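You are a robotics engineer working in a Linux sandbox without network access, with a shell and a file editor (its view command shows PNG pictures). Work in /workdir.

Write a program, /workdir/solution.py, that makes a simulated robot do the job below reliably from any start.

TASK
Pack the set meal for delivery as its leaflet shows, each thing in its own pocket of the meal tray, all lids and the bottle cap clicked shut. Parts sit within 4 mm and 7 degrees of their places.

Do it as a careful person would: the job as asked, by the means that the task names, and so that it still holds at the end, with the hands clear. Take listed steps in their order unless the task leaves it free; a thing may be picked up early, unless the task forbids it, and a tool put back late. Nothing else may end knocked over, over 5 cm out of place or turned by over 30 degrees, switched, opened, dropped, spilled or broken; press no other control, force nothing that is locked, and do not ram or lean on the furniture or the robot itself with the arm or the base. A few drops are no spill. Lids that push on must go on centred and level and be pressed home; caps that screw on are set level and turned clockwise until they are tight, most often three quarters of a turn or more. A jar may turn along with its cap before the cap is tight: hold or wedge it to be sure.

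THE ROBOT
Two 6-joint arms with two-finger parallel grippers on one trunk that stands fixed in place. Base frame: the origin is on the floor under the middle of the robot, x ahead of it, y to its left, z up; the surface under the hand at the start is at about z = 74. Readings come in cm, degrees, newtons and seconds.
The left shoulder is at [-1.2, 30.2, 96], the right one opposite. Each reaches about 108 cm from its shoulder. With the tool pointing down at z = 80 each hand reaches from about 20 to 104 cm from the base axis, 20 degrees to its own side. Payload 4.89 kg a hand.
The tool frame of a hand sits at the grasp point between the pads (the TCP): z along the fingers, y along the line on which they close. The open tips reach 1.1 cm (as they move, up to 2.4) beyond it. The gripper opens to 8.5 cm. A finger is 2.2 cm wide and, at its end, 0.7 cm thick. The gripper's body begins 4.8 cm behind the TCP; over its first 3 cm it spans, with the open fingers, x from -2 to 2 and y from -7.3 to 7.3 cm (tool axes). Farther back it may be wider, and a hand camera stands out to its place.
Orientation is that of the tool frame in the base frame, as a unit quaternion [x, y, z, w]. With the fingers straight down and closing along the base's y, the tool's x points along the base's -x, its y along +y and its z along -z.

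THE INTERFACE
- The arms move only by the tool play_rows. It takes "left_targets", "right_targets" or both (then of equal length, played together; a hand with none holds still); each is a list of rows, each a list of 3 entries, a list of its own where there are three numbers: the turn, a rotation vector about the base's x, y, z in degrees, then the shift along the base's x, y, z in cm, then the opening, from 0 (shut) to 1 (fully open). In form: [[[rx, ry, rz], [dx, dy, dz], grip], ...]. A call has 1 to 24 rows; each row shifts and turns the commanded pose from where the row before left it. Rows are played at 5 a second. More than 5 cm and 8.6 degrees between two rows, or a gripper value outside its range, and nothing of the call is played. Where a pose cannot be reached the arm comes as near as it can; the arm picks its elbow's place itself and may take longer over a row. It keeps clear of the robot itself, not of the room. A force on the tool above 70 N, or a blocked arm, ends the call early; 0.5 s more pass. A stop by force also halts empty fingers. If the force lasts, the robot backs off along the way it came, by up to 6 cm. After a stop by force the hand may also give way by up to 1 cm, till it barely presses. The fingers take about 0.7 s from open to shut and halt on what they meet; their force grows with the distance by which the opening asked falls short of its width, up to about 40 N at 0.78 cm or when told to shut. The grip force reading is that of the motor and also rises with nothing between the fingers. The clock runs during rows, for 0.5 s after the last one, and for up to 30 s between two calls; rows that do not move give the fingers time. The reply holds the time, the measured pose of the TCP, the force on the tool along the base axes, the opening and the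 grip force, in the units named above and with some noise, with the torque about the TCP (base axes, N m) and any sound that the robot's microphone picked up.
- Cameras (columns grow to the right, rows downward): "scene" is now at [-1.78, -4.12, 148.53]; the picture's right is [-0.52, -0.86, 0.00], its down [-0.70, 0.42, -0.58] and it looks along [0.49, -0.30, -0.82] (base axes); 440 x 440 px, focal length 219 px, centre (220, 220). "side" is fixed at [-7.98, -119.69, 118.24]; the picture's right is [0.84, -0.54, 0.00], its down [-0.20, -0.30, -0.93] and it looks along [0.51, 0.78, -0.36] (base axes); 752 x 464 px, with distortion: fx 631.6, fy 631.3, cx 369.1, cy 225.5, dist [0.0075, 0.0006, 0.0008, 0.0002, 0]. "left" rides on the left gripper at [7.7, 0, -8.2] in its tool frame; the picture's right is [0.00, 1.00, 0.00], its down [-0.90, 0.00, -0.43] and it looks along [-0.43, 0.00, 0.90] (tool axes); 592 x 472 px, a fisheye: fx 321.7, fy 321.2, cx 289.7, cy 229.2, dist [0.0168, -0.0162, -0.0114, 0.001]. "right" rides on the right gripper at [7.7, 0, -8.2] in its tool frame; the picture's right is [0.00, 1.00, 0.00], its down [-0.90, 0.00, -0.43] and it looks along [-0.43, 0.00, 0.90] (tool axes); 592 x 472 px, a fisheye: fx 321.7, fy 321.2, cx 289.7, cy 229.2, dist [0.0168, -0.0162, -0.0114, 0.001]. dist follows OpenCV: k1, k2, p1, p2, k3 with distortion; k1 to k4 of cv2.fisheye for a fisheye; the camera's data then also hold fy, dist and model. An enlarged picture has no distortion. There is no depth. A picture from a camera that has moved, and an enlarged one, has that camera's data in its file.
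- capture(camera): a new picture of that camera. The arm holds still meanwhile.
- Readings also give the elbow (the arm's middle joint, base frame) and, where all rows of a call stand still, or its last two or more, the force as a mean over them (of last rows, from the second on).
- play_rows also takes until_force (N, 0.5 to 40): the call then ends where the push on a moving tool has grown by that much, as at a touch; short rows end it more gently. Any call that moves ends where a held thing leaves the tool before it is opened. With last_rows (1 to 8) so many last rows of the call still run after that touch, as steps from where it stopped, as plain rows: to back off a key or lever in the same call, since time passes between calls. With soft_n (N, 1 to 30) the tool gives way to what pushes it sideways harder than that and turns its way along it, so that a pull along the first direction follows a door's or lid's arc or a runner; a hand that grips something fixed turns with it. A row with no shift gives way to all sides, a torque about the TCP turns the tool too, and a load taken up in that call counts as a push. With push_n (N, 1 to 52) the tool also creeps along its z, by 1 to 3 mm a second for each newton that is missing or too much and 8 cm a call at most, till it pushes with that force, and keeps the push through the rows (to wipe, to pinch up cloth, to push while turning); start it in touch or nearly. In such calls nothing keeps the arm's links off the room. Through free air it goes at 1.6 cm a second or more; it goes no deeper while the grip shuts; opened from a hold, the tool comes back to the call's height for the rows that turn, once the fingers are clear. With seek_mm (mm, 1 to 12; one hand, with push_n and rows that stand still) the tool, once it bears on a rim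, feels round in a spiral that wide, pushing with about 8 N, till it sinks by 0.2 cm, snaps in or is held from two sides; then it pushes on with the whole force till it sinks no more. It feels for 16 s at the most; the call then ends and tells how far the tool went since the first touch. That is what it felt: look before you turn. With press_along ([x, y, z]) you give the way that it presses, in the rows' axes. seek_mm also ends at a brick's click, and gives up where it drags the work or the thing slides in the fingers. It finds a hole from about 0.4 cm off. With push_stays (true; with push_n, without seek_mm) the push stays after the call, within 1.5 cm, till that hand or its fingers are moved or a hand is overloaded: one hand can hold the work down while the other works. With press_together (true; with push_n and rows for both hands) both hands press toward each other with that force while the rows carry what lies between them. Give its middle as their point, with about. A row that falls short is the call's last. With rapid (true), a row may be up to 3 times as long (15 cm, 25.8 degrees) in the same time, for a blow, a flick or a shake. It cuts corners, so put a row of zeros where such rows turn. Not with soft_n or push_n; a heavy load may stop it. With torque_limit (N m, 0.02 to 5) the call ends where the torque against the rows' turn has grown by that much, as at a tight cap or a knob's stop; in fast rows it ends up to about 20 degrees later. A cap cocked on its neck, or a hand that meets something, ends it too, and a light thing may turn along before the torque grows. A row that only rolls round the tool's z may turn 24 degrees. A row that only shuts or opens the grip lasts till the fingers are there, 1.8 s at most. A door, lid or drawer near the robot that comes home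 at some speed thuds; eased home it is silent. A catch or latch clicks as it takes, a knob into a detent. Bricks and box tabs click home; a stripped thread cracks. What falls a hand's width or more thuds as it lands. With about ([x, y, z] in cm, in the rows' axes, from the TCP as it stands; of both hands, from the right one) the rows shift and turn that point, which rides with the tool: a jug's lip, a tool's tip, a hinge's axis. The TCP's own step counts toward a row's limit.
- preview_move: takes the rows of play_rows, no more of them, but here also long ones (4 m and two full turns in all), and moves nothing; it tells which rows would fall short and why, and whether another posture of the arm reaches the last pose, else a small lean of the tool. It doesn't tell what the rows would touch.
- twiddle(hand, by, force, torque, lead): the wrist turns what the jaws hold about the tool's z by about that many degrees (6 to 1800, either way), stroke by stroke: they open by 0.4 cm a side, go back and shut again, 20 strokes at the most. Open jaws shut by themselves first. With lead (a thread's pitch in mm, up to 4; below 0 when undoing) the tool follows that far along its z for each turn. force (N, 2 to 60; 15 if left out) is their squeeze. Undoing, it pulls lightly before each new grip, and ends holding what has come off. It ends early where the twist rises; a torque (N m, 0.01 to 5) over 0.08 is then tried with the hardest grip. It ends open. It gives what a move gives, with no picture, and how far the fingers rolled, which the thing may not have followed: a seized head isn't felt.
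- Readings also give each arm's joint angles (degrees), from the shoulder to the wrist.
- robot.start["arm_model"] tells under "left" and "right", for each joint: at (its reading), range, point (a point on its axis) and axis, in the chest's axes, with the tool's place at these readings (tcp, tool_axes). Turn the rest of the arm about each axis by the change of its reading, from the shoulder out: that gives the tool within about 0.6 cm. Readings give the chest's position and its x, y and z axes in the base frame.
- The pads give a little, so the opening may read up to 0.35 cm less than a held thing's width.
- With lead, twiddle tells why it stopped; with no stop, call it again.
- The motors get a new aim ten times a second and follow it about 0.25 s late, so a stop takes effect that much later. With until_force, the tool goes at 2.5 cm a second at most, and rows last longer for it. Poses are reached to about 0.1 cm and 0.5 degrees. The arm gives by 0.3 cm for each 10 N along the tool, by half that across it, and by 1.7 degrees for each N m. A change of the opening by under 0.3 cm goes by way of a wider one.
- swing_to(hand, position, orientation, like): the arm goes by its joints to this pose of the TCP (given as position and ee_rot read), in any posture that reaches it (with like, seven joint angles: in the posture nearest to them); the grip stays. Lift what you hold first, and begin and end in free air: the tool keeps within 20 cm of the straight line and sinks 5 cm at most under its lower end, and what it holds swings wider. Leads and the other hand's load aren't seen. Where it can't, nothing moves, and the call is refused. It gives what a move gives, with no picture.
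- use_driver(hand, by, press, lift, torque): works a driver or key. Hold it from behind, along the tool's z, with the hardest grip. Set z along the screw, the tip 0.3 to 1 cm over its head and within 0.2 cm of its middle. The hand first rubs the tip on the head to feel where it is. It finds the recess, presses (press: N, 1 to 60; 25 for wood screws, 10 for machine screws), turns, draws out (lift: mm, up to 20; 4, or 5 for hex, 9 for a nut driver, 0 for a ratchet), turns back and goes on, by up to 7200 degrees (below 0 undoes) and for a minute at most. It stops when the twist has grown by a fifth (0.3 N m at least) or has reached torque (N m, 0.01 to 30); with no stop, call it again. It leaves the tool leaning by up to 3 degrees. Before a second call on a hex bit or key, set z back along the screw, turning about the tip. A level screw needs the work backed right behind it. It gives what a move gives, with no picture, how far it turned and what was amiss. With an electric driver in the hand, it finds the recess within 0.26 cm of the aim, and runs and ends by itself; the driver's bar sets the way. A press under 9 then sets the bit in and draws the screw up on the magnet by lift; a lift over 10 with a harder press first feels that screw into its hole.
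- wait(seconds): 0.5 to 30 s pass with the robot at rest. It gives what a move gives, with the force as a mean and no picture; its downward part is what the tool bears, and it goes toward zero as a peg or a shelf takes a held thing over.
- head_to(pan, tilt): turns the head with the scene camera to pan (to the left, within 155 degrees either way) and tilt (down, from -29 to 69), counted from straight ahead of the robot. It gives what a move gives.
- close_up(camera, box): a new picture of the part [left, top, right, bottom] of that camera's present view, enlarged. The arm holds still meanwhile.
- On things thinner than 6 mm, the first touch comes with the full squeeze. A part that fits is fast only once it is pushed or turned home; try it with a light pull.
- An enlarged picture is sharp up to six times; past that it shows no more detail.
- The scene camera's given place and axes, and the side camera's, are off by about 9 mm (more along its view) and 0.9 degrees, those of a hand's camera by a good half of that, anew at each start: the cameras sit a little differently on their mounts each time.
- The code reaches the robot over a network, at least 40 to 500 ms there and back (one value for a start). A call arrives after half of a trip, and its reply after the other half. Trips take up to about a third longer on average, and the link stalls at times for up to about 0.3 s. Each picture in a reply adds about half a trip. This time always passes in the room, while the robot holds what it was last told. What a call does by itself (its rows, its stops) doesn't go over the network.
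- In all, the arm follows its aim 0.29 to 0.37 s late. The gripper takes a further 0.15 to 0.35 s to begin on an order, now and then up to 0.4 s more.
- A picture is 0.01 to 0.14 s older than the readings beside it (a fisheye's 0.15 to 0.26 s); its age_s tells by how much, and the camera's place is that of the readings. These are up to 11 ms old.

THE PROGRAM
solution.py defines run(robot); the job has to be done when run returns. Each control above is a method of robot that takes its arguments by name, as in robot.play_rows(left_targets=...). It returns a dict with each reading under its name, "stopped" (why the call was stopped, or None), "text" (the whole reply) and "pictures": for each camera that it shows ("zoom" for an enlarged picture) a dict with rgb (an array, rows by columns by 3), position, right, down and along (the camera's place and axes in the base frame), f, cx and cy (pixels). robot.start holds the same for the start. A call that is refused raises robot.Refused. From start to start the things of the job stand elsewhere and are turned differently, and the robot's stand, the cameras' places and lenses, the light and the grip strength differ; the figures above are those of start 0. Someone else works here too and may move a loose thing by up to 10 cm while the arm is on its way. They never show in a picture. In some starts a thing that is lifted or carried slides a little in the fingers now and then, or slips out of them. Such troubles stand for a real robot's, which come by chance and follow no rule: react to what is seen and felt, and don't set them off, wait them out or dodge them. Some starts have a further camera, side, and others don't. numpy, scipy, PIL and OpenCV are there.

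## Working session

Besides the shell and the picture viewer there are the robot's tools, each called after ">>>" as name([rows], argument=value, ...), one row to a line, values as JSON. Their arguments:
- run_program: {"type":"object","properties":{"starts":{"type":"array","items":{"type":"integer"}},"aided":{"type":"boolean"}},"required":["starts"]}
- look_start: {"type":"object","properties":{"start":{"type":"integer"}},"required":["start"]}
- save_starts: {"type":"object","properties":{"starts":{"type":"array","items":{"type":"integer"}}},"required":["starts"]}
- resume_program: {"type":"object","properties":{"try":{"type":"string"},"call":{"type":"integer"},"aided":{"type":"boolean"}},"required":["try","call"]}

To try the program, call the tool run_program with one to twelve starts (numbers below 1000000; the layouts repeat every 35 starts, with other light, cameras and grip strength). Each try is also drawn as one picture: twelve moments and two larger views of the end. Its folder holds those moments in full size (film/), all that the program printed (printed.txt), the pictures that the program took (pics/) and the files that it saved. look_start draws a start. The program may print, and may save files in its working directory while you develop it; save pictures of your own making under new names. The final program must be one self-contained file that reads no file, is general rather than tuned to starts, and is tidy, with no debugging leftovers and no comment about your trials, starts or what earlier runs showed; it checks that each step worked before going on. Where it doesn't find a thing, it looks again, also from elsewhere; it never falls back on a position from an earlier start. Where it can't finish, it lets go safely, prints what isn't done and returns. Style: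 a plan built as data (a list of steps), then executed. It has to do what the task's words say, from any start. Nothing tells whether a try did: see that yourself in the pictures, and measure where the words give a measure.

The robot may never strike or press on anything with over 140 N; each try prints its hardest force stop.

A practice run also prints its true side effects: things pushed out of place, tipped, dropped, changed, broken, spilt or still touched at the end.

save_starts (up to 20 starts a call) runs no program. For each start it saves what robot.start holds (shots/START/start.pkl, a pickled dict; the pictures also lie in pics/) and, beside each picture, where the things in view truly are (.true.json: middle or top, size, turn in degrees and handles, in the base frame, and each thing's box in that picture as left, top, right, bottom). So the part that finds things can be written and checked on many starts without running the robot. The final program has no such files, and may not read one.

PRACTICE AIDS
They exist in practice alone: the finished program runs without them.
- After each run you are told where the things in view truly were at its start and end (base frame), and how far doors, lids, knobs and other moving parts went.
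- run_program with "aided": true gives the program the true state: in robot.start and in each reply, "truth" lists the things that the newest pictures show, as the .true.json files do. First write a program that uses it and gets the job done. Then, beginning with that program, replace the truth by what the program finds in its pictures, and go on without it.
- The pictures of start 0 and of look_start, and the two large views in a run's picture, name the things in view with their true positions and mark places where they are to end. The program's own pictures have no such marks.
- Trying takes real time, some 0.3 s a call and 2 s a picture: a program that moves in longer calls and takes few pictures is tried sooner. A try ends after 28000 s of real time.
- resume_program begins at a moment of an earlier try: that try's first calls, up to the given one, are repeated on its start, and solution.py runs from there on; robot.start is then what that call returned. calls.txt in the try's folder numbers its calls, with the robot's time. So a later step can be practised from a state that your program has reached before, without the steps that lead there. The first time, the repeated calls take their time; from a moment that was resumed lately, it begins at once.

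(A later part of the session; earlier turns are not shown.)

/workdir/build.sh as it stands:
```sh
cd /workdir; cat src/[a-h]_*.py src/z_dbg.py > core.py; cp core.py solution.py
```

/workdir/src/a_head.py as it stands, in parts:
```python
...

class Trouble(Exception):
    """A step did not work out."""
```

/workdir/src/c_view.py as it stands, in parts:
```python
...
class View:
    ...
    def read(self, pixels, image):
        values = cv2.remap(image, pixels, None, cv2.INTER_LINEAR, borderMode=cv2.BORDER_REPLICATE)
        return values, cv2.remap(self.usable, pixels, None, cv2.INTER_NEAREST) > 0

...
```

```bash
cd /workdir && cat src/g_plan.py src/h_work.py src/z_dbg.py
```

```text
# ---------------------------------------------------------------- choosing grasps and ways

HIGH = TABLE + 30.0  # the TCP's height for looking round and for waiting
LEANS = (0, 8, -8, 15, -15, 22, -22, 30, 40, 48)
RELEASE_GAP = 0.25  # between each pad and the thing when it is let go
PLACE_RISE = 4.0


@dataclass
class Grasp:
    arm: Arm
    thing: Thing
    pose: Pose  # of the tool, in the thing's frame
    span: float
    opening: float
    cost: float

    @property
    def rise(self):
        return look_rise(self.thing.kind)


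def look_rise(kind):
    """How far above its grasp the hand stops to measure a thing."""
    return max(kind.height - kind.hold + 2.0, 4.0, 0.3 * kind.length)


def grasp_pose(kind, turn, lean, along):
    """The tool's pose in a thing's frame, with the pads centred on its axis or `along` from its middle."""
    pose, tip = Pose.of((0, 0, 0), turn, lean), tip_reach(kind.span(turn))
    pad = pose.carry(box_points((-1.1, 0, tip - 3.7), (1.1, 0, tip), 0.1))
    heights = pad[:, 2] - pad[:, 2].min() + kind.hold
    touching = (heights >= kind.widest[0]) & (heights <= kind.widest[1])
    return pose.shifted(lift3((along, 0) - pad[touching, :2].mean(0), kind.hold - pad[:, 2].min()))


def symmetries(thing):
    """The thing's pose in each of the turns that leave it the same."""
    return [replace(thing, yaw=thing.yaw + turn).pose for turn in range(0, 360, 180 if thing.kind.width else 10)]


def stance_costs(room, arm, poses, opening, rise, roomy):
    """How awkward it is to bring the hand straight down into each of these poses; infinite where it cannot be done."""
    poses = Pose.stack(poses)
    (low, roll), (high, _) = (arm.posture(poses.raised(z))[:2] for z in (0, rise))
    spare, costs = np.minimum(low, high), np.full(len(low), np.inf)
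    able = (spare > 0.15) & (np.abs(roll) < 169)
    if able.any():
        gap = room.clearance(arm, Pose(poses.place[able], poses.axes[able]), opening)
        costs[able] = (np.where(gap > -0.1, 5 * np.maximum(1 - gap / roomy, 0) ** 2, np.inf)
                       + 0.4 * np.maximum(2.0 - spare[able], 0) + 0.002 * np.abs(roll[able]))
    return costs


def best_release(room, arm, held, span, seat):
    """The best pose in which to set a held thing (its pose in the tool frame) on a seat, and its cost."""
    seats = symmetries(seat)
    costs = stance_costs(room.without(seat), arm, [pose @ held.inverse() for pose in seats], span + 2 * RELEASE_GAP,
                         PLACE_RISE, 0.9 if seat.foot == TABLE else 0.25)
    return seats[costs.argmin()], costs.min()


def grasp_shapes(kind, rough):
    """The (turn, lean, along, cost) of grasps, the plainest first; rough ones will do for moving a thing nearer."""
    reach = kind.length / 2 - 1.6
    turns = [0, 90] if 0 < kind.width and kind.length < 7 else [0]
    alongs = [0.0] if kind.length < 7 else [0.0, -0.3 * reach, 0.3 * reach]
    if rough and kind.width:
        turns += [sign * skew for skew in (12, 24, 36) for sign in (-1, 1)]
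        alongs += [share * reach for share in (-1, -0.65, 0.65, 1)]
    shapes = [(turn, lean, along, (0.06 if lean > 0 else -0.09) * lean + 0.5 * abs(along) + 0.15 * abs(wrap(turn, 90)))
              for turn in turns for lean in LEANS for along in alongs if rough or lean <= 30]
    return sorted(shapes, key=lambda shape: shape[3])


def best_grasp(room, arms, thing, seat=None):
    """The best grasp of a thing that also lets the same hand set it on the seat, if one is given."""
    best, kind, room = None, thing.kind, room.without(thing)
    for turn, lean, along, plainness in grasp_shapes(kind, seat is None):
        if best and best.cost < plainness + 0.5:
            break
        pose, span, skew = grasp_pose(kind, turn, lean, along), kind.span(turn), np.radians(abs(wrap(turn, 90)))
        across = span / np.cos(skew) + 3.0 * np.tan(skew)
        picks = [stand @ pose for stand in symmetries(thing)]
        for arm in arms:
            if seat and not arm.calibrated:
                continue
            cost = plainness + 0.01 * length(thing.xy - arm.base[:2]) + (0 if arm.calibrated else 3)
            options = []
            for gap, extra in ((0.7, 0.0), (0.4, 0.8)) if arm.calibrated else ((1.2, 0.0),):
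                opening = min(across + 2 * gap, FULL_OPENING)
                costs = stance_costs(room, arm, picks, opening, look_rise(kind), 0.9) + extra
                if opening > across + 0.7:
                    options.append((costs.min(), opening, costs.argmin()))
            pick_cost, opening, index = min(options, default=(np.inf, 0, 0))
            cost += pick_cost
            if seat and cost < np.inf:
                cost += best_release(room, arm, pose.inverse(), span, seat)[1]
            if cost < (best.cost if best else np.inf):
                best = Grasp(arm, thing, thing.pose.inverse() @ picks[index], span, opening, cost)
    return best


def stopovers(room, arms, grasp, seat):
    """Free places on the table where this grasp can leave its thing and from which it can be packed, nearest first."""
    thing, room = grasp.thing, room.without(grasp.thing)
    spots = room.grid.xy[::2, ::2][room.depth[::2, ::2] > 5]
    spots = spots[room.distance(lift3(spots, TABLE + 0.5)) > (thing.kind.width or thing.kind.length) / 2 + 2.5]
    spots = spots[np.argsort(length(spots - thing.xy) + length(spots - seat.xy))]
    for xy in spots[:260]:
        for yaw in range(0, 180, 30 if thing.kind.width else 180):
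            stop = replace(thing, xy=xy, yaw=float(yaw), foot=TABLE)
            rim = stop.hull()
            if room.distance(rim).min() < 2.5 or room.depth[room.grid.index(rim[:, :2])].min() < 3:
                continue
            if best_release(room, grasp.arm, grasp.pose.inverse(), grasp.span, stop)[1] < 2.0:
                onward = best_grasp(room, arms, stop, seat)
                if onward:
                    yield stop, onward.cost


def route(room, arm, goal, load=None):
    """Poses that lead up, over and down to the goal, as low as the things on the way allow."""
    start, best = arm.pose, (-np.inf, None)
    lowest = max(start.place[2], goal.place[2])
    for z in np.arange(lowest, max(HIGH + 4, lowest + 1), 2.0):
        up = [arm.within_reach(start.at_height(h)) for h in np.arange(start.place[2] + 3, z - 1, 3)]
        down = [arm.within_reach(goal.at_height(h)) for h in np.arange(goal.place[2] + 3, z - 1, 3)[::-1]]
        for inward in (0.0, 10.0):
            poses = up + arm.arc(start.at_height(z), goal.at_height(z), inward) + down + [goal]
            dense = Pose.stack([start] + poses)
            dense = Pose(np.vstack([dense.place, (dense.place[1:] + dense.place[:-1]) / 2]),
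                         np.vstack([dense.axes, dense.axes[1:]]))
            aside = np.minimum(*(length(dense.place[:, :2] - end.place[:2]) + 5 * length(dense.axes[..., 0] - end.axes[:, 0])
                                 for end in (start, goal)))
            gaps = room.clearance(arm, dense, max(arm.opening, arm.width), load=load)
            slack = np.where(aside < 0.3, 0, gaps - np.minimum(0.6 * aside, 1.5)).min()
            if slack >= 0:
                return poses
            if slack > best[0]:
                best = (slack, poses)
    note('tight route', best[0])  #dbg
    return best[1]


# ---------------------------------------------------------------- the job

class Missing(Trouble):
    """A thing is not where it was."""

    def __init__(self, thing):
        super().__init__(f"the {thing.kind.name} was not where it had been")
        self.thing = thing


def coverage(view, pose, points):
    """How well the camera that took this view would see the points with its hand in another pose."""
    move = view.tool @ pose.inverse()
    points = move.carry(points)
    way = view.place - points
    return view.sample(points[None])[1][0] * np.clip((way @ move.axes[:, 2] / length(way) - 0.6) / 0.25, 0, 1)


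class Packer:
    def __init__(self, robot):
        self.link = Link(robot)
        self.arms = [Arm(self.link, hand) for hand in HANDS]
        self.room, self.out = None, list(self.arms)

    # ---- moving

    def park(self, arm):
        side = 20 if arm.hand == "left" else -20
        arm.opening = FULL_OPENING if arm.pose.place[2] > HIGH - 1 else arm.opening
        arm.follow(route(self.room, arm, Pose.of(lift3(arm.base[:2] + 34 * heading(side), HIGH), 0)))
        self.out.remove(arm)

    def travel(self, arm, goal, load=None):
        for other in [other for other in self.out if other is not arm]:
            self.park(other)
        self.out = [arm]
        arm.follow(route(self.room, arm, goal, load))

    # ---- looking

    def find_tray(self):
        views = [arm.first_view for arm in self.arms] + [View(self.link.robot.start, "scene")]
        tray, score = max((spot_tray(view, np.array([60.0, 0.0]), 60, TABLE + TRAY_TOP) for view in views), key=lambda s: s[1])
        note('tray', tray.xy, tray.yaw, score)  #dbg
        self.room = Room(tray)

    def calibrate(self, arm):
        """Views of the tray from all round give its pose, and show how the camera really sits on the hand."""
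        room, views = self.room, []
        outward = bearing(room.tray.xy - arm.base[:2])
        for turn, rise, lean, back in ((0, 30, 0, 6), (-70, 14, 0, 2), (-120, 26, 0, 2), (120, 26, 12, 2), (70, 14, -10, 2)):
            place = lift3(room.tray.xy - back * heading(outward + turn), TABLE + rise)
            self.travel(arm, arm.within_reach(Pose.of(place, outward + turn, lean)))
            views.append(arm.look())
            if len(views) == 1:
                room.tray = spot_tray(views[0], room.tray.xy, 8, room.tray.top)[0]
        room.tray, arm.mount, share, _ = fit_tray(views, room.tray, mount=arm.mount, spans=(1.2, 0.8, 0.5, 0.25, 0.15, 0.15))
        note('calibrated', arm.hand, room.tray.xy, room.tray.yaw, arm.mount, share)  #dbg
        arm.calibrated = share > 0.5
        return views

    def look_over(self, cells, had, most):
        """Takes the views that add most to what has been seen of these points."""
        room, options, chosen = self.room, [], []
        arms = [arm for arm in self.arms if arm.calibrated]
        for xy in room.grid.xy[::8, ::8].reshape(-1, 2):
            for arm in arms:
                outward = bearing(xy - arm.base[:2])
                beyond = room.depth[room.grid.index(np.array([xy, xy + 12 * heading(outward)]))]
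                nearest = min(length(xy - other.base[:2]) for other in arms)
                if beyond[0] < -12 or beyond[1] < -4 or length(cells[:, :2] - xy).min() > 25 or length(xy - arm.base[:2]) > nearest + 15:
                    continue
                for turn, lean in ((0, 0), (80, 0), (-80, 0), (155, 25), (-155, 25)):
                    pose = Pose.of(lift3(xy, HIGH), outward + turn, lean)
                    if arm.reaches(pose):
                        options.append((arm, pose, coverage(arm.first_view, pose, cells)))
        while options and len(chosen) < most:
            arm, pose, cover = max(options, key=lambda option: option[2] @ 0.35 ** had)
            if cover @ 0.35 ** had < min(4.0, 0.05 * len(cells)):
                break
            had = had + cover
            chosen.append((arm, pose))
            options = [option for option in options if length(option[1].place - pose.place) > 10]
        views = []
        for arm in sorted(arms, key=lambda arm: arm not in self.out):
            poses = [pose for owner, pose in chosen if owner is arm]
            while poses:
                pose = poses.pop(int(np.argmin([len(arm.arc(arm.pose, pose)) for pose in poses])))
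                self.travel(arm, pose)
                if arm.opening < FULL_OPENING:
                    arm.set_opening(FULL_OPENING)
                views.append(arm.look())
        return views

    def lacking(self):
        """The kinds, each as often as it is lacking, that are neither packed nor known to stand somewhere."""
        kinds = [KINDS[step.kind] for step in PLAN if step not in self.room.done]
        for thing in self.room.loose:
            kinds.remove(thing.kind)
        return kinds

    def spot(self, views, centre, radius):
        room, grid = self.room, Grid(centre, radius + 10, 0.25)
        allowed = (room.tray.gap(grid.xy) > 0.5) & (length(grid.xy - centre) < radius) & (room.depth[room.grid.index(grid.xy)] > -8)
        candidates = spot_things(views, set(self.lacking()), grid, TABLE, allowed)
        room.loose += choose_apart(candidates, self.lacking(), room.loose)
        note('spotted', [(t.kind.name, t.xy.round(1).tolist(), round(t.score, 2)) for t in room.loose], 'lacking', [k.name for k in self.lacking()])  #dbg

    def cells(self, centre, radius):
        room = self.room
        wanted = (room.depth > -3) & (length(room.grid.xy - centre) < radius) & (room.tray.gap(room.grid.xy) > 0)
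        return lift3(room.grid.xy[::3, ::3][wanted[::3, ::3]], TABLE + 2)

    def survey(self):
        self.find_tray()
        room, views = self.room, []
        for arm in self.arms:
            self.park(arm)
        arms = sorted(self.arms, key=lambda arm: length(room.tray.xy - arm.base[:2]))
        for arm in arms:
            if arm is arms[0] or length(room.tray.xy - arm.base[:2]) < 88:
                views += self.calibrate(arm)
        room.trace_table(views)
        cells = self.cells(room.tray.xy, WORK_RADIUS - 6)
        views += self.look_over(cells, sum(coverage(view, view.tool, cells) for view in views), 18)
        for arm in arms:
            own = [view for view in views if view.camera == arm.hand]
            if own:
                arm.cast = colour_cast(own)
                for view in own:
                    view.rebalance(arm.cast)
        room.trace_table(views)
        self.spot(views, room.tray.xy, WORK_RADIUS)
        room.trace_table(views)
        room.carve(views, [arm.base for arm in arms])
        dump_room(self)  #dbg

    def search(self, centre, radius):
        cells = self.cells(centre, radius)
        self.spot(self.look_over(cells, np.zeros(len(cells)), 4 if radius < 20 else 18), centre, radius)

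    # ---- handling

    def pick(self, grasp):
        """Measures the thing from close by, grips it and lifts it; returns its pose in the tool frame."""
        arm, thing = grasp.arm, grasp.thing
        arm.opening = grasp.opening
        self.travel(arm, (thing.pose @ grasp.pose).raised(grasp.rise))
        seen = fit_standing(arm.look(), thing, 1.0, 8.0)
        tag('pick', thing, seen)  #dbg
        if seen.score < 0.35:
            raise Missing(thing)
        thing.xy, thing.yaw = seen.xy, seen.yaw
        goal = thing.pose @ grasp.pose
        arm.settle(goal.at_height(arm.pose.place[2]))
        if arm.lower(goal.place[2] + 0.15, 6.0, 0.5):
            arm.follow([goal.raised(grasp.rise)])
            raise Missing(thing)
        arm.settle(goal)
        note('  at grasp', (goal.inverse() @ arm.pose).place, arm.force)  #dbg
        arm.set_opening(0.0)
        note('  gripped', arm.width, grasp.span, arm.force, (goal.inverse() @ arm.pose).place)  #dbg
        held = arm.pose.inverse() @ thing.pose
        if not grasp.span - 0.5 < arm.width < grasp.opening - 0.3:
            arm.set_opening(grasp.opening)
            arm.follow([goal.raised(grasp.rise)])
            raise Missing(thing)
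        self.room.loose.remove(thing)
        arm.follow([arm.pose.raised(2.0)], 1.0)
        return held

    def lookout(self, arm, kind, held, above, load):
        """A pose near the seat from which the camera sees the seat past the thing in the hand."""
        wide = kind.width or kind.length
        shifts = [(-1.0, side * (1.3 * wide + 0.6)) for side in (1, -1)] if kind.width else [(-0.5 * wide - 1.6, 0.0)]
        for rise in np.arange(2.5, 12, 1.5):
            for shift in shifts:
                pose = above.shifted(lift3(turn2(above.yaw) @ shift, rise))
                if arm.reaches(pose) and self.room.clearance(arm, Pose.stack([pose]), arm.width, load=load)[0] > 1.0:
                    return pose
        return arm.within_reach(above.raised(7.0))

    def place(self, step, grasp, held):
        arm, kind, room = grasp.arm, grasp.thing.kind, self.room
        seat, load = room.seat(step), held.carry(kind.corners())
        stand, cost = best_release(room, arm, held, grasp.span, seat)
        depth = kind.sink if step.onto else TRAY_TOP - POCKET_FLOOR
        self.travel(arm, self.lookout(arm, kind, held, (stand @ held.inverse()).raised(depth + 0.5), load), load)
        view = arm.look()
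        pose, ahead, across = arm.pose @ held, lift3(heading(arm.pose.yaw), 0.0), arm.pose.axes[:, 1]
        freedoms = [np.r_[0.5 * ahead, 0, 0, 0], np.r_[0.3 * across, 0, 0, 0]] + [(0, 0, 0, 0, 0, 3.0)] * bool(kind.width)
        firm, share = fit_thing(view, kind, pose, freedoms)
        slid, share2 = fit_thing(view, kind, firm, [np.r_[1.0 * ahead, 0, 0, 0], (0, 0, 1.0, 0, 0, 0), np.r_[0, 0, 0, 15 * across]], pivot=arm.pose.place)  #dbg
        tag('held', kind, pose, firm, share, slid, share2, arm)  #dbg
        if share > 0.35:
            held = arm.pose.inverse() @ firm
        view.usable[view.silhouette(firm.carry(kind.corners(0.2)))] = 0
        for thing in room.packed + room.loose:
            if thing.kind.name != step.onto:
                view.usable[view.silhouette(thing.hull(0.15))] = 0
        filled = [done.kind for done in room.done]
        tray, _, share, count = fit_tray([view], room.tray, ~np.isin(TRAY_PARTS, filled))
        note('  tray', tray.xy - room.tray.xy, round(tray.yaw - room.tray.yaw, 2), round(share, 2), count)  #dbg
        if share > 0.5 and count > 30:
            room.tray = tray
        target = room.seat(step)
        if step.onto:
            below = room.seat(Step(step.onto))
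            seen = fit_standing(view, below, 0.4, 3.0)
            tag('below', below, seen)  #dbg
            if seen.score > 0.35:
                target = replace(target, xy=seen.xy, yaw=seen.yaw)
        turn = bearing(stand.axes[:2, 0]) - seat.yaw
        goal = replace(target, yaw=target.yaw + turn).pose @ held.inverse()
        arm.follow([goal.at_height(arm.pose.place[2]), goal.raised(depth + 0.5)])
        arm.settle(goal.raised(depth + 0.5))
        clicks = self.link.clicks
        touched = arm.lower(goal.place[2] - 0.5, 10.0 if step.onto else 5.0, 0.25)
        note('  lowered', touched, (arm.pose.place - goal.place), arm.force, self.link.clicks - clicks)  #dbg
        if step.onto and self.link.clicks == clicks:
            touched = arm.lower(goal.place[2] - 1.0, 20.0, 0.2)
            note('  pressed', touched, (arm.pose.place - goal.place), arm.force, self.link.clicks - clicks)  #dbg
        if arm.pose.place[2] > goal.place[2] + 0.3:
            arm.play([STILL] * 2, push_n=15.0, seek_mm=3.0, press_along=[0, 0, -1])
            note('  sought', (arm.pose.place - goal.place), arm.force, self.link.clicks - clicks)  #dbg
        arm.set_opening(grasp.span + 2 * RELEASE_GAP)
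        arm.follow([arm.within_reach(goal.raised(look_rise(kind)))], 1.5)
        room.done.append(step)
        seen = fit_standing(arm.look(), room.seat(step), 0.6, 6.0)
        tag('placed', room.seat(step), seen)  #dbg

    def set_down(self, grasp, held, stop):
        arm, room = grasp.arm, self.room
        stand, _ = best_release(room, arm, held, grasp.span, stop)
        goal = stand @ held.inverse()
        self.travel(arm, goal.raised(2.5), held.carry(stop.kind.corners()))
        arm.lower(goal.place[2] - 0.4, 4.0, 0.25)
        arm.set_opening(grasp.opening)
        room.loose.append(stop)
        arm.follow([arm.within_reach(goal.raised(grasp.rise))], 1.5)

    def attempt(self, step):
        room, seat = self.room, self.room.seat(step)
        things = [thing for thing in room.loose if thing.kind is seat.kind]
        if not things:
            self.search(room.tray.xy, WORK_RADIUS)
            raise Trouble(f"no {step.kind} was in sight")
        grasps = [grasp for grasp in (best_grasp(room, self.arms, thing, seat) for thing in things) if grasp]
        if grasps:
            grasp = min(grasps, key=lambda grasp: grasp.cost + 0.3 * (grasp.arm not in self.out))
            note('==', step, grasp.arm.hand, 'lean %.0f' % grasp.pose.lean, grasp.pose.place, 'cost %.2f' % grasp.cost, 't', self.link.reading['time_s'])  #dbg
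            self.place(step, grasp, self.pick(grasp))
            return
        grasps = [grasp for grasp in (best_grasp(room, self.arms, thing) for thing in things) if grasp]
        if not grasps:
            raise Trouble(f"the {step.kind} is out of reach")
        grasp = min(grasps, key=lambda grasp: grasp.cost)
        stop, _ = next(stopovers(room, self.arms, grasp, seat))
        note('== relay', step, grasp.arm.hand, 'lean %.0f' % grasp.pose.lean, grasp.pose.yaw, grasp.pose.place, 'cost %.2f' % grasp.cost, stop.xy, stop.yaw)  #dbg
        self.set_down(grasp, self.pick(grasp), stop)

    def carry_out(self, step):
        for _ in range(4):
            try:
                self.attempt(step)
            except Missing as trouble:
                note('!!', trouble)  #dbg
                self.room.loose.remove(trouble.thing)
                self.search(trouble.thing.xy, 14.0)
            if step in self.room.done:
                return


def run(robot):
    packer = Packer(robot)
    packer.survey()
    for step in PLAN:
        packer.carry_out(step)
    for arm in list(packer.out):
        packer.park(arm)


import pickle, time
np.set_printoptions(precision=2, suppress=True, linewidth=200)
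LOG, SHOTS, STATE = [], [], {}
NM = {'kimchi cup':'kimchi','pickled radish cup':'radish','spinach cup':'spinach','braised bean cup':'beans','carrot salad cup':'carrot','rice tub':'rice','rolled omelette tub':'omelette','foil rice roll':'roll','yoghurt drink':'yoghurt','soy sauce bottle':'soy','seaweed packet':'seaweed','cutlery box':'cutlery','round lid':'cup lid'}
def note(*a):
    LOG.append(' '.join(str(round(x, 2)) if isinstance(x, float) else str(x) for x in a))
def odd(r, arguments):
    STATE['calls'] = STATE.get('calls', 0) + 1
    extra = [l[:260] for l in r['text'].split('\n') if l.strip() and not l.startswith(('left_', 'right_', 'chest', 'head', 'time_s', 'truth'))]
    if extra or r['stopped']: note('     >', r['time_s'], r['stopped'], extra)
def keep(arm, reply):
    picture = reply['pictures'][arm.hand]
    SHOTS.append(dict(hand=arm.hand, pic={k: v for k, v in picture.items() if k != 'rgb'}, jpg=cv2.imencode('.jpg', picture['rgb'], [cv2.IMWRITE_JPEG_QUALITY, 97, cv2.IMWRITE_JPEG_SAMPLING_FACTOR, cv2.IMWRITE_JPEG_SAMPLING_FACTOR_444])[1],
                      place=arm.pose.place, axes=arm.pose.axes, width=arm.width, mount=arm.mount, cast=arm.cast, tags=[], truth=reply.get('truth'), t=arm.link.reading['time_s']))
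def plain(t): return dict(kind=t.kind.name, xy=t.xy.copy(), yaw=t.yaw, foot=t.foot, score=t.score)
def tag(what, *a):
    n = len(SHOTS) - 1
    if what == 'held':
        kind, pose, firm, share, slid, share2, arm = a
        T = arm.pose.inverse()
        d = lambda p, q: np.r_[(T @ q).place - (T @ p).place, Rotation.from_matrix((T @ q).axes @ (T @ p).axes.T).as_rotvec(degrees=True)]
        SHOTS[-1]['tags'].append((what, kind.name, (pose.place, pose.axes), (firm.place, firm.axes)))
        note('  held #%d' % n, d(pose, firm), round(share, 2), 'free', d(firm, slid), round(share2, 2), 'w', arm.width)
    else:
        SHOTS[-1]['tags'].append((what, plain(a[0]), plain(a[1])))
        note(' ', what, '#%d' % n, a[1].xy, a[1].xy - a[0].xy, round(a[1].yaw - a[0].yaw, 2), round(a[1].score, 2))
        for t in SHOTS[-1]['truth'] or []:
            if length(np.array(t['centre'][:2]) - a[1].xy) < 1.5 and t['name'] != 'meal tray':
                note('      truth', t['name'], np.array(t['centre'][:2]) - a[1].xy, round(wrap(t['yaw'] - a[1].yaw, 90), 1) if a[1].kind.width else '', t['tilt'], t['foot_top_z'])
def dump_room(packer):
    r = packer.room
    STATE['room'] = dict(tray=(r.tray.xy, r.tray.yaw), centre=r.grid.centre, heights=r.heights, depth=r.depth, loose=[plain(t) for t in r.loose], n=len(SHOTS),
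                         mounts={a.hand: a.mount for a in packer.arms}, casts={a.hand: a.cast for a in packer.arms}, cal={a.hand: a.calibrated for a in packer.arms})
_run = run
def run(robot):
    t0 = time.time(); c0 = time.process_time()
    try:
        _run(robot)
    except Exception:
        import traceback; note(traceback.format_exc()); print(traceback.format_exc()[-600:])
    finally:
        note('real %.0f s cpu %.0f s, %d pictures, %d calls' % (time.time() - t0, time.process_time() - c0, len(SHOTS), STATE.get('calls', 0)))
        open('log.txt', 'w').write('\n'.join(LOG) + '\n')
        pickle.dump(dict(shots=SHOTS, **STATE), open('shots.pkl', 'wb'))
        print(LOG[-1], 'troubles', sum(l.startswith('!!') for l in LOG))
```

```bash
cd /workdir && python - <<'E'
import re
p='src/z_dbg.py'
s=open(p).read()
s=s.replace("""and not l.startswith(('left_', 'right_', 'chest', 'head', 'time_s', 'truth'))]""","""and not l.startswith(('left_', 'right_', 'chest', 'head', 'time_s', 'truth')) and 'joints allow a turn' not in l]""")
open(p,'w').write(s)
p='src/a_head.py'
s=open(p).read()
s=s.replace('''

class Trouble(Exception):
    """A step did not work out."""
''','',1)
open(p,'w').write(s)
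E
grep -n "class Trouble" src/*.py; sh build.sh; python -c "import core"; tail -5 runs/011_start1/log.txt | cut -c1-400; ls runs/011_start1
```

```text
src/b_geom.py:3:class Trouble(Exception):
    own = [view for view in views if view.mount is arm.mount or view.picture["f"] == arm.first_view.picture["f"]]
                                     ^^^^^^^^^^
AttributeError: 'View' object has no attribute 'mount'. Did you mean: 'remount'?

real 157 s cpu 3 s, 21 pictures, 30 calls
calls.txt
film
film.png
log.txt
pics
printed.txt
shots.pkl
solution.py
```

>>> run_program(starts=[1,13], aided=true)

```text
start 1: the program ran to its end; ended at 890 s after 553 calls; force stops 0; side effects: none; picture: runs/012_start1/film.png
truly, at the start (base frame, cm): meal tray middle [62.9, 5.8, 74.8], turned -89.0 degrees; kimchi cup middle [55.7, 38.3, 75.9], turned -65.0 degrees; pickled radish cup middle [46.9, 28.6, 75.9], turned -57.0 degrees; spinach cup middle [65.2, 37.8, 75.9], turned -94.0 degrees; braised bean cup middle [44.6, 9.4, 75.9], turned 39.0 degrees; carrot salad cup middle [47.2, 38.7, 75.9], turned -94.0 degrees; rice tub middle [67.7, -17.7, 75.9], turned 66.0 degrees; rolled omelette tub middle [45.4, -22.1, 75.9], turned -102.0 degrees; foil rice roll middle [45.2, -8.0, 75.9], turned -92.0 degrees; yoghurt drink middle [88.0, 45.1, 77.7], turned -88.0 degrees; soy sauce bottle middle [43.2, 46.1, 76.5], turned 162.0 degrees; seaweed packet middle [50.8, -36.5, 76.2], turned -31.0 degrees; cutlery box middle [76.5, -25.8, 75.1], turned 90.0 degrees; round lid middle [69.7, 29.2, 74.5], turned -118.0 degrees; round lid middle [79.9, 32.6, 74.5], turned -27.0 degrees; round lid middle [76.0, 45.4, 74.5], turned 118.0 degrees
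truly, at the end (base frame, cm): meal tray middle [63.0, 5.3, 74.8], turned -88.0 degrees; kimchi cup middle [71.8, 16.4, 76.3], turned -82.0 degrees; pickled radish cup middle [71.9, 9.0, 76.3], turned -74.0 degrees; spinach cup middle [72.2, 1.9, 76.3], turned -122.0 degrees; braised bean cup middle [72.3, -5.3, 76.3], turned 31.0 degrees; carrot salad cup middle [64.8, -6.3, 76.3], turned -132.0 degrees; rice tub middle [64.2, 14.2, 76.3], turned 92.0 degrees; rolled omelette tub middle [64.6, 2.7, 76.3], turned -89.0 degrees; foil rice roll middle [57.4, 12.2, 76.3], turned -88.0 degrees; yoghurt drink middle [57.7, 1.6, 78.1], turned -127.0 degrees; soy sauce bottle middle [57.9, -3.0, 76.9], turned 66.0 degrees; seaweed packet middle [57.4, -7.3, 76.6], turned -89.0 degrees; cutlery box middle [52.5, 7.9, 75.5], turned 91.0 degrees; round lid middle [72.2, 1.9, 77.9], turned -138.0 degrees; round lid middle [64.8, -6.3, 77.9], turned -55.0 degrees; round lid middle [72.3, -5.3, 77.9], turned 79.0 degrees
real 1317 s cpu 26 s, 85 pictures, 468 calls troubles 1

start 13: the program ran to its end; ended at 1005 s after 516 calls; force stops 0; side effects: none; picture: runs/012_start13/film.png
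truly, at the start (base frame, cm): meal tray middle [47.4, -44.5, 74.8], turned -89.0 degrees; kimchi cup middle [40.0, -17.7, 75.9], turned -109.0 degrees; pickled radish cup middle [28.8, -32.6, 75.9], turned 116.0 degrees; spinach cup middle [51.3, -13.2, 75.9], turned -90.0 degrees; braised bean cup middle [31.1, -8.1, 75.9], turned 72.0 degrees; carrot salad cup middle [30.0, -16.3, 75.9], turned 159.0 degrees; rice tub middle [50.0, -66.9, 75.9], turned -90.0 degrees; rolled omelette tub middle [40.7, -80.3, 75.9], turned -94.0 degrees; foil rice roll middle [31.1, -71.1, 75.9], turned 113.0 degrees; yoghurt drink middle [56.6, -4.0, 77.7], turned -126.0 degrees; soy sauce bottle middle [28.2, -0.2, 76.5], turned 141.0 degrees; seaweed packet middle [30.7, -83.7, 76.2], turned -152.0 degrees; cutlery box middle [62.5, -73.1, 75.1], turned 92.0 degrees; round lid middle [51.7, -22.6, 74.5], turned -100.0 degrees; round lid middle [70.3, -13.3, 74.5], turned 156.0 degrees; round lid middle [61.0, -18.8, 74.5], turned 127.0 degrees
truly, at the end (base frame, cm): meal tray middle [47.7, -44.3, 74.8], turned -90.0 degrees; kimchi cup middle [56.6, -33.3, 76.3], turned -136.0 degrees; pickled radish cup middle [56.7, -40.6, 76.3], turned 117.0 degrees; spinach cup middle [56.7, -47.7, 76.3], turned -129.0 degrees; braised bean cup middle [56.8, -55.0, 76.3], turned 2.0 degrees; carrot salad cup middle [49.1, -55.8, 76.3], turned 102.0 degrees; rice tub middle [48.9, -35.3, 76.3], turned -90.0 degrees; rolled omelette tub middle [49.1, -46.9, 76.3], turned -89.0 degrees; foil rice roll middle [42.2, -37.2, 76.3], turned 91.0 degrees; yoghurt drink middle [42.4, -47.8, 78.1], turned -174.0 degrees; soy sauce bottle middle [42.3, -52.6, 76.9], turned 24.0 degrees; seaweed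 packet middle [41.7, -56.8, 76.6], turned -89.0 degrees; cutlery box middle [37.2, -41.5, 75.5], turned 91.0 degrees; round lid middle [56.7, -40.6, 77.9], turned -120.0 degrees; round lid middle [49.1, -55.8, 77.9], turned 106.0 degrees; round lid middle [56.8, -55.0, 77.9], turned 88.0 degrees
real 1536 s cpu 24 s, 76 pictures, 440 calls troubles 0
```

```bash
cd /workdir && cut -c1-220 runs/012_start1/log.txt | head -230
```

```text
tray [63.5  5.6] -88.0 0.74
calibrated left [62.89  5.75] -88.74 [-0.24  0.23 -0.65 -0.19  0.29 -0.2 ] 0.89
calibrated right [62.84  5.9 ] -88.81 [ 0.27 -0.23  0.53  0.28  0.14 -0.44] 0.92
spotted [('cutlery', [76.3, -25.8], 0.95), ('carrot', [47.3, 38.7], 0.93), ('radish', [47.1, 28.7], 0.9), ('cap', [51.3, -28.8], 0.9), ('spinach', [65.1, 37.7], 0.9), ('yoghurt', [88.1, 45.2], 0.89), ('kimchi', [55.8, 38
== kimchi into its pocket left lean 0 [0.   0.   3.87] cost 0.50 t 117.1
  pick #21 [55.79 38.2 ] [-0.04  0.05] 0.0 0.98
      truth kimchi cup [-0.09  0.1 ]  0 [74.0, 77.8]
  at grasp [0.03 0.04 0.  ] [ 0.2 -0.1  0.3]
  gripped 5.07 5.1 [-0.07  0.07  0.29] [-0.04  0.06 -0.01]
  held #22 [-0.13  0.01  0.    0.    0.    0.  ] 0.54 free [ 0.15 -0.   -0.07  0.   -1.15  0.  ] 0.82 w 5.07
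  tray [ 0.1  -0.14] 0.09 0.87 307
     > 163.9 stopped in row 9 (left hand): the force on the tool changed by as much as was asked; the commanded pose now lies on the row's line, as far along as the tool got ["stopped in row 9 (left hand): the force on t
  lowered True [ 0.03  0.07 -0.03] [-0.6 -0.6  0.8] 0
  placed #23 [71.5  16.84] [-0.14  0.09] 0.0 0.88
      truth kimchi cup [-0.    0.06]  0 [74.4, 78.2]
== radish into its pocket left lean 0 [0.   0.   3.87] cost 0.44 t 166.7
  pick #24 [46.99 28.52] [-0.1  -0.13] 0.0 0.86
      truth pickled radish cup [-0.09  0.08]  0 [74.0, 77.8]
  at grasp [-0.   -0.04  0.05] [0.2 0.4 0.2]
  gripped 4.98 5.1 [-0.2  -0.09  1.89] [-0.01  0.01  0.  ]
  held #25 [-0.12 -0.01 -0.    0.    0.    0.  ] 0.53 free [ 0.26  0.   -0.11  0.    2.62 -0.  ] 0.94 w 4.98
  tray [-0.05  0.03] 0.17 0.88 317
     > 195.3 stopped in row 9 (left hand): the force on the tool changed by as much as was asked; the commanded pose now lies on the row's line, as far along as the tool got ["stopped in row 9 (left hand): the force on t
  lowered True [-0.02 -0.02  0.  ] [ 0.2  0.7 -0.6] 0
  placed #26 [71.62  9.61] [-0.12 -0.01] 0.0 0.91
      truth pickled radish cup [-0.12  0.09]  0 [74.4, 78.2]
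== spinach into its pocket left lean 0 [0.   0.   3.87] cost 0.60 t 198.1
  pick #27 [65.19 37.74] [0.1  0.09] 0.0 0.99
      truth spinach cup [0.01 0.06]  0 [74.0, 77.8]
  at grasp [0.01 0.08 0.  ] [-0.1 -0.4 -0.2]
  gripped 4.99 5.1 [-0.08 -0.06  0.17] [ 0.01  0.08 -0.02]
  held #28 [-0.02  0.03  0.    0.    0.    0.  ] 0.8 free [-0.2  -0.    0.08 -0.   -1.96  0.  ] 0.84 w 4.99
  tray [-0.05 -0.02] -0.02 0.87 302
     > 227.9 stopped in row 9 (left hand): the force on the tool changed by as much as was asked; the commanded pose now lies on the row's line, as far along as the tool got ["stopped in row 9 (left hand): the force on t
  lowered True [0.04 0.06 0.01] [-0.4 -0.7 -0.1] 0
  placed #29 [71.98  2.43] [0.11 0.04] 0.0 0.83
      truth spinach cup [-0.08  0.07]  0 [74.4, 78.2]
== beans into its pocket left lean 0 [0.   0.   3.87] cost 0.52 t 230.7
  pick #30 [44.66  9.32] [-0.17 -0.08] 0.0 0.98
      truth braised bean cup [-0.06  0.08]  0 [74.0, 77.8]
  at grasp [-0.03 -0.06 -0.01] [-0.6 -1.3 -0.3]
  gripped 5.06 5.1 [0.13 0.21 0.22] [-0.02 -0.05 -0.04]
  held #31 [ 0.07 -0.11 -0.    0.    0.    0.  ] 0.54 free [-0.15  0.    0.03 -0.   -1.78  0.  ] 0.89 w 5.06
  tray [-0.03  0.  ] -0.04 0.8 195
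     > 259.5 stopped in row 9 (left hand): the force on the tool changed by as much as was asked; the commanded pose now lies on the row's line, as far along as the tool got ["stopped in row 9 (left hand): the force on t
  lowered True [ 0.1  -0.03 -0.  ] [0.2 0.1 0.1] 0
  placed #32 [72.15 -4.86] [ 0.13 -0.05] 0.0 0.9
      truth braised bean cup [-0.05  0.06]  0 [74.4, 78.2]
== carrot into its pocket left lean 0 [0.   0.   3.87] cost 0.42 t 262.3
  pick #33 [47.27 38.69] [-0.06  0.04] 0.0 0.88
      truth carrot salad cup [-0.07  0.01]  0 [74.0, 77.8]
  at grasp [-0.01  0.07  0.04] [-0.8  0.1  0.2]
  gripped 5.06 5.1 [-0.18 -0.13  0.22] [0.   0.06 0.01]
  held #34 [ 0.05 -0.01 -0.    0.    0.    0.  ] 0.86 free [ 0.24 -0.   -0.19 -0.    3.75 -0.  ] 0.91 w 5.06
  tray [0.03 0.05] -0.0 0.91 275
     > 293.7 stopped in row 9 (left hand): the force on the tool changed by as much as was asked; the commanded pose now lies on the row's line, as far along as the tool got ["stopped in row 9 (left hand): the force on t
  lowered True [ 0.07 -0.05  0.01] [ 0.1 -0.3  0.4] 0
  placed #35 [64.6  -5.81] [ 0.14 -0.07] 0.0 0.91
      truth carrot salad cup [-0.1   0.11]  0 [74.4, 78.2]
== cup lid onto kimchi left lean 0 [0.  0.  2.1] cost 0.53 t 296.7
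  pick #36 [57.27 28.15] [ 0.19 -0.01] 0.0 0.63
  at grasp [-0.09 -0.06 -0.07] [-1.6  0.8 -0.2]
  gripped 5.74 5.7 [0.17 0.1  0.02] [-0.05  0.   -0.05]
  held #37 [ 0.09 -0.06  0.    0.    0.    0.  ] 0.35 free [-0.16  0.    0.19  0.    3.06 -0.  ] 0.82 w 5.74
  tray [0. 0.] 0.05 0.84 228
  below #37 [71.52 16.85] [0. 0.] 0.0 0.0
      truth kimchi cup [-0.12  0.05]  0 [74.4, 78.2]
     > 326.2 stopped in row 8 (left hand): the force on the tool changed by as much as was asked; the commanded pose now lies on the row's line, as far along as the tool got ["stopped in row 8 (left hand): the force on t
  lowered True [ 0.05 -0.09  0.58] [0.1 0.6 0.3] 0
     > 328.5 stopped in row 8 (left hand): the force on the tool changed by as much as was asked; the commanded pose now lies on the row's line, as far along as the tool got ['heard: snap', "stopped in row 8 (left hand):
  pressed True [ 0.14 -0.02  0.04] [ 0.4 -1.1  1.7] 1
  placed #38 [71.53 16.83] [ 0.01 -0.02] 0.0 0.62
      truth kimchi cup [0.17 0.07]  0 [74.4, 78.2]
== cup lid onto radish left lean 0 [0.  0.  2.1] cost 0.60 t 331.7
  pick #39 [65.07 46.74] [0.23 0.08] 0.0 0.63
  at grasp [-0.11  0.05  0.01] [ 0.5  0.  -0.4]
  gripped 5.65 5.7 [ 0.09 -0.03  0.06] [-0.11  0.05  0.01]
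  held #40 [ 0.08 -0.04 -0.    0.    0.    0.  ] 0.39 free [-0.15  0.    0.19  0.    3.32  0.  ] 0.84 w 5.65
  tray [ 0.01 -0.06] 0.01 0.85 280
  below #40 [71.71  9.59] [0. 0.] 0.0 0.0
      truth pickled radish cup [-0.11  0.11]  0 [74.4, 78.2]
     > 360.9 stopped in row 7 (left hand): the force on the tool changed by as much as was asked; the commanded pose now lies on the row's line, as far along as the tool got ["stopped in row 7 (left hand): the force on t
  lowered True [ 0.1  -0.03  0.64] [0.6 0.  1.3] 0
     > 363.3 stopped in row 9 (left hand): the force on the tool changed by as much as was asked; the commanded pose now lies on the row's line, as far along as the tool got ["stopped in row 9 (left hand): the force on t
  pressed True [0.07 0.   0.4 ] [-0.9  1.1  2.5] 0
     > 368.2 stopped in row 2 (left hand): it sank and bears again, or is held from two sides; the commanded pose is now the measured one ['the left tool went since the first touch: [-0.15, -0.1, -0.33]', 'heard: snap', 
  sought [-0.06 -0.1   0.04] [-0.38  0.29  7.76] 1
  placed #41 [71.61  9.5 ] [-0.1  -0.09] 0.0 0.58
      truth pickled radish cup [ 0.09 -0.  ]  0 [74.4, 78.2]
== cup lid onto spinach left lean 0 [0.  0.  2.1] cost 0.65 t 371.4
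  pick #42 [69.63 29.06] [ 0.04 -0.09] 0.0 0.66
      truth round lid [0.07 0.14]  0 [74.0, 75.0]
  at grasp [ 0.02 -0.04  0.01] [-0.7 -1.  -0.1]
  gripped 5.71 5.7 [ 0.04  0.03 -0.15] [ 0.03 -0.04  0.  ]
  held #43 [ 0.06 -0.07  0.    0.    0.    0.  ] 0.37 free [-0.14  0.    0.16 -0.    3.26 -0.  ] 0.82 w 5.71
  tray [0.01 0.04] -0.03 0.83 256
  below #43 [71.9   2.43] [0. 0.] 0.0 0.0
      truth spinach cup [-0.    0.07]  0 [74.4, 78.2]
     > 399.9 stopped in row 7 (left hand): the force on the tool changed by as much as was asked; the commanded pose now lies on the row's line, as far along as the tool got ["stopped in row 7 (left hand): the force on t
  lowered True [ 0.04 -0.04  0.66] [0.1 0.1 0. ] 0
     > 402.4 None ['heard: snap']
  pressed False [ 0.08 -0.03 -0.01] [-3.4  1.5 15.8] 1
  placed #44 [71.95  2.38] [ 0.05 -0.05] 0.0 0.56
      truth spinach cup [0.05 0.02]  0 [74.4, 78.2]
      truth round lid [0.05 0.02]  0 [77.4, 78.4]
== cup lid onto beans left lean 0 [0.  0.  2.1] cost 0.71 t 406.0
  pick #45 [75.98 45.36] [0.39 0.2 ] 0.0 0.67
      truth round lid [0.02 0.04]  0 [74.0, 75.0]
  at grasp [-0.04 -0.   -0.07] [0.  1.  0.2]
  gripped 5.73 5.7 [0.   0.06 0.18] [-0.04  0.01 -0.07]
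  held #46 [-0.06  0.   -0.    0.    0.    0.  ] 0.36 free [-0.02 -0.    0.19  0.    2.97 -0.  ] 0.74 w 5.73
  tray [-0.01 -0.04] -0.01 0.73 150
  below #46 [72.06 -4.81] [0. 0.] 0.0 0.0
      truth braised bean cup [0.04 0.01]  0 [74.4, 78.2]
     > 436.8 stopped in row 7 (left hand): the force on the tool changed by as much as was asked; the commanded pose now lies on the row's line, as far along as the tool got ["stopped in row 7 (left hand): the force on t
  lowered True [ 0.08 -0.03  0.74] [-0.4  0.1  0.6] 0
     > 439.3 None ['heard: snap']
  pressed False [ 0.05 -0.1  -0.05] [-1.9  1.8 19.2] 1
  placed #47 [71.96 -4.85] [-0.1  -0.04] 0.0 0.51
      truth braised bean cup [0.14 0.05]  0 [74.4, 78.2]
      truth round lid [0.14 0.05]  0 [77.4, 78.4]
== cup lid onto carrot left lean 0 [0.  0.  2.1] cost 0.75 t 442.5
  pick #48 [79.89 32.57] [ 0.3  -0.08] 0.0 0.64
      truth round lid [0.01 0.03]  0 [74.0, 75.0]
  at grasp [-0.06  0.08 -0.03] [-0.6  0.   0. ]
  gripped 5.72 5.7 [ 0.07 -0.04 -0.11] [-0.06  0.08 -0.04]
  held #49 [-0.07  0.02 -0.    0.    0.    0.  ] 0.59 free [ 0.08 -0.   -0.1  -0.    2.34  0.  ] 0.85 w 5.72
  tray [-0.01 -0.01] -0.03 0.93 298
  below #49 [64.47 -5.81] [0. 0.] -0.0 0.0
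      truth carrot salad cup [0.13 0.01]  0 [74.4, 78.2]
     > 473.0 stopped in row 6 (left hand): the force on the tool changed by as much as was asked; the commanded pose now lies on the row's line, as far along as the tool got ["stopped in row 6 (left hand): the force on t
  lowered True [ 0.07 -0.08  0.75] [-0.5  0.2  2. ] 0
     > 475.5 None ['heard: snap']
  pressed False [ 0.07 -0.06 -0.06] [-4.3  3.4 17.8] 1
  placed #50 [64.45 -5.76] [-0.02  0.04] -0.0 0.71
      truth carrot salad cup [ 0.05 -0.04]  0 [74.4, 78.2]
      truth round lid [ 0.05 -0.04]  0 [77.4, 78.4]
== rice into its pocket right lean 0 [0.   0.   3.85] cost 0.89 t 478.8
  pick #51 [ 67.67 -17.49] [0.08 0.11] 0.34 0.98
      truth rice tub [ 0.03 -0.21] -0.3 0 [74.0, 77.8]
  at grasp [ 0.02 -0.02 -0.02] [ 0.5 -0.5 -0.3]
  gripped 5.21 5.2 [-0.15  0.03  0.26] [ 0.01  0.04 -0.03]
  held #52 [ 0.1   0.09 -0.   -0.   -0.   -0.54] 0.9 free [ 0.02 -0.   -0.03 -0.    0.09 -0.  ] 1.0 w 5.21
  tray [0.02 0.18] 0.09 0.98 191
     > 520.4 stopped in row 9 (right hand): the force on the tool changed by as much as was asked; the commanded pose now lies on the row's line, as far along as the tool got ["stopped in row 9 (right hand): the force on
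  lowered True [ 0.04 -0.08  0.02] [0.4 0.4 0.6] 0
  placed #53 [64.02 14.82] [ 0.03 -0.15] 0.06 0.88
      truth rice tub [ 0.08 -0.02] -0.5 0 [74.4, 78.2]
== omelette into its pocket right lean 0 [0.   0.   3.85] cost 0.71 t 523.8
  pick #54 [ 45.38 -21.91] [0.05 0.19] -0.35 0.85
      truth rolled omelette tub [ 0.02 -0.19] 0.3 0 [74.0, 77.8]
  at grasp [-0.02  0.02 -0.05] [ 0.   0.5 -0.4]
  gripped 5.17 5.2 [ 0.09 -0.23  0.3 ] [-0.02  0.01 -0.07]
  held #55 [-0.02  0.07  0.   -0.   -0.   -0.18] 1.0 free [-0.01 -0.   -0.05  0.   -0.26 -0.  ] 1.0 w 5.17
  tray [-0.05 -0.03] -0.07 1.0 136
     > 554.1 stopped in row 9 (right hand): the force on the tool changed by as much as was asked; the commanded pose now lies on the row's line, as far along as the tool got ["stopped in row 9 (right hand): the force on
  lowered True [0.08 0.06 0.01] [-0.4 -0.7  0.3] 0
  placed #56 [64.31  3.32] [ 0.09 -0.03] -0.06 0.96
      truth rolled omelette tub [ 0.09 -0.02] -0.3 0 [74.4, 78.2]
== tub lid onto rice right lean 0 [0.   0.   2.08] cost 0.81 t 556.9
  pick #57 [ 61.14 -31.96] [0.05 0.14] 0.21 0.77
  at grasp [ 0.   -0.02  0.  ] [ 0.5  0.  -0.4]
  gripped 5.87 5.8 [-0.28 -0.06  1.55] [-0.02  0.06  0.  ]
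  held #58 [-0.23  0.09  0.   -0.    0.   -0.31] 0.41 free [ 0.04 -0.    0.03 -0.    1.08 -0.  ] 0.62 w 5.87
  tray [0.04 0.03] -0.09 1.0 109
  below #58 [64.07 14.85] [ 0.08 -0.12] 0.65 0.9
      truth rice tub [ 0.03 -0.05] -1.0 0 [74.4, 78.2]
     > 592.7 stopped in row 7 (right hand): the force on the tool changed by as much as was asked; the commanded pose now lies on the row's line, as far along as the tool got ["stopped in row 7 (right hand): the force on
  lowered True [0.06 0.08 0.78] [0.  0.3 2.1] 0
     > 595.1 stopped in row 9 (right hand): the force on the tool changed by as much as was asked; the commanded pose now lies on the row's line, as far along as the tool got ["stopped in row 9 (right hand): the force on
  pressed True [0.01 0.13 0.33] [0.2 0.5 2.4] 0
     > 612.4 None ['the right tool went since the first touch: [0.06, -0.3, -0.01]']
  sought [ 0.05 -0.18  0.33] [-0.43  0.43  7.85] 0
  placed #59 [64.25 14.87] [ 0.25 -0.1 ] 3.09 0.62
      truth rice tub [-0.05 -0.67] -2.4 0 [74.4, 78.2]
== tub lid onto omelette right lean 0 [0.   0.   2.08] cost 0.84 t 616.1
  pick #60 [ 55.69 -18.08] [0.1  0.01] -1.5 0.86
  at grasp [0.04 0.03 0.02] [-0.2  0.3 -0.3]
  gripped 5.9 5.8 [ 0.06 -0.13  0.05] [0.04 0.03 0.  ]
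  held #61 [ 0.03  0.06 -0.   -0.    0.   -0.21] 0.68 free [-0.    0.   -0.04  0.   -0.37 -0.  ] 0.91 w 5.9
  tray [ 0.13 -0.57] 0.42 0.96 82
  below #61 [64.59  2.78] [ 0.19 -0.03] -0.22 0.87
      truth rolled omelette tub [ 0.01 -0.08] -0.5 0 [74.4, 78.2]
     > 645.1 None ['heard: snap']
  lowered False [-0.04 -0.06 -0.01] [-2.2 -0.9  9.2] 1
  placed #62 [64.55  2.79] [ 0.15 -0.01] 0.11 0.58
      truth rolled omelette tub [ 0.05 -0.09] -0.8 0 [74.4, 78.2]
== roll into its pocket right lean 0 [0.   0.   3.75] cost 0.75 t 648.3
  pick #63 [45.09 -7.71] [0.01 0.64] -1.51 0.53
      truth foil rice roll [ 0.11 -0.29] 0.4 0 [74.0, 77.8]
  at grasp [0.01 0.01 0.06] [0.3 0.  0.3]
  gripped 4.01 4.0 [-0.2   0.12  0.23] [ 0.01 -0.01  0.05]
  held #64 [ 0.    0.09  0.    0.   -0.   -0.  ] 0.5 free [-0.09  0.    0.96 -0.    0.17  0.  ] 0.75 w 4.01
  tray [0.01 0.06] 0.07 1.0 98
     > 673.6 stopped in row 9 (right hand): the force on the tool changed by as much as was asked; the commanded pose now lies on the row's line, as far along as the tool got ["stopped in row 9 (right hand): the force on
  lowered True [-0.08  0.02 -0.  ] [-0.9 -0.1  0.2] 0
  placed #65 [57.21 12.52] [-0.1   0.06] 0.08 0.56
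      truth foil rice roll [ 0.19 -0.32] 0.1 0 [74.4, 78.2]
== yoghurt into its pocket left lean 0 [0.   0.   5.47] cost 0.83 t 676.6
  pick #66 [88.02 45.08] [-0.07 -0.08] 0.0 1.0
      truth yoghurt drink [-0.02  0.02]  0 [74.0, 81.5]
  at grasp [ 0.   -0.03  0.06] [ 0.5 -0.2  0.4]
  gripped 3.77 3.8 [-0.03 -0.08  0.25] [ 0.   -0.02  0.04]
  held #67 [0. 0. 0. 0. 0. 0.] 0.0 free [0. 0. 0. 0. 0. 0.] 0.0 w 3.77
  tray [ 0.03 -0.17] -0.03 0.98 132
     > 715.1 stopped in row 9 (left hand): the force on the tool changed by as much as was asked; the commanded pose now lies on the row's line, as far along as the tool got ["stopped in row 9 (left hand): the force on t
  lowered True [ 0.03  0.01 -0.  ] [ 0.3 -0.9  0.6] 0
  placed #68 [57.71  1.54] [ 0.03 -0.05] 0.0 0.46
      truth yoghurt drink [-0.01  0.06]  0 [74.4, 81.9]
== soy into its pocket left lean 0 [0.   0.   3.98] cost 0.46 t 718.3
  pick #69 [43.23 46.01] [-0.11  0.1 ] 0.0 0.42
      truth soy sauce bottle [-0.03  0.09]  0 [74.0, 79.0]
  at grasp [-0.1  -0.02  0.05] [-0.4 -0.5 -0.5]
  gripped 2.41 2.4 [0.03 0.09 0.25] [-0.11 -0.02  0.04]
  held #70 [0. 0. 0. 0. 0. 0.] 0.0 free [0. 0. 0. 0. 0. 0.] 0.0 w 2.41
  tray [-0.04  0.03] 0.08 0.71 100
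     > 750.9 stopped in row 9 (left hand): the force on the tool changed by as much as was asked; the commanded pose now lies on the row's line, as far along as the tool got ["stopped in row 9 (left hand): the force on t
  lowered True [-0.01 -0.08  0.01] [ 0.2  1.1 -0.1] 0
  placed #71 [57.8  -3.18] [-0.   -0.09] 0.0 0.44
      truth soy sauce bottle [0.   0.08]  0 [74.4, 79.4]
== seaweed into its pocket right lean 0 [0.   0.   4.39] cost 0.62 t 753.9
  pick #72 [ 50.64 -36.49] [-0.2  -0.14] 2.51 0.6
      truth seaweed packet [ 0.16 -0.01] 0.5 0 [74.0, 78.5]
  at grasp [-0.06 -0.04  0.01] [ 0.2 -0.7 -0.2]
  gripped 2.21 2.2 [-0.04  0.12  0.24] [-0.06 -0.04  0.  ]
  held #73 [0. 0. 0. 0. 0. 0.] 0.0 free [0. 0. 0. 0. 0. 0.] 0.0 w 2.21
  tray [-0.06  0.12] -0.08 0.98 90
     > 791.1 stopped in row 9 (right hand): the force on the tool changed by as much as was asked; the commanded pose now lies on the row's line, as far along as the tool got ["stopped in row 9 (right hand): the force on
  lowered True [ 0.12 -0.07 -0.01] [-0.2 -0.2 -0.1] 0
  placed #74 [57.33 -7.21] [ 0.08 -0.03] -0.24 0.69
```

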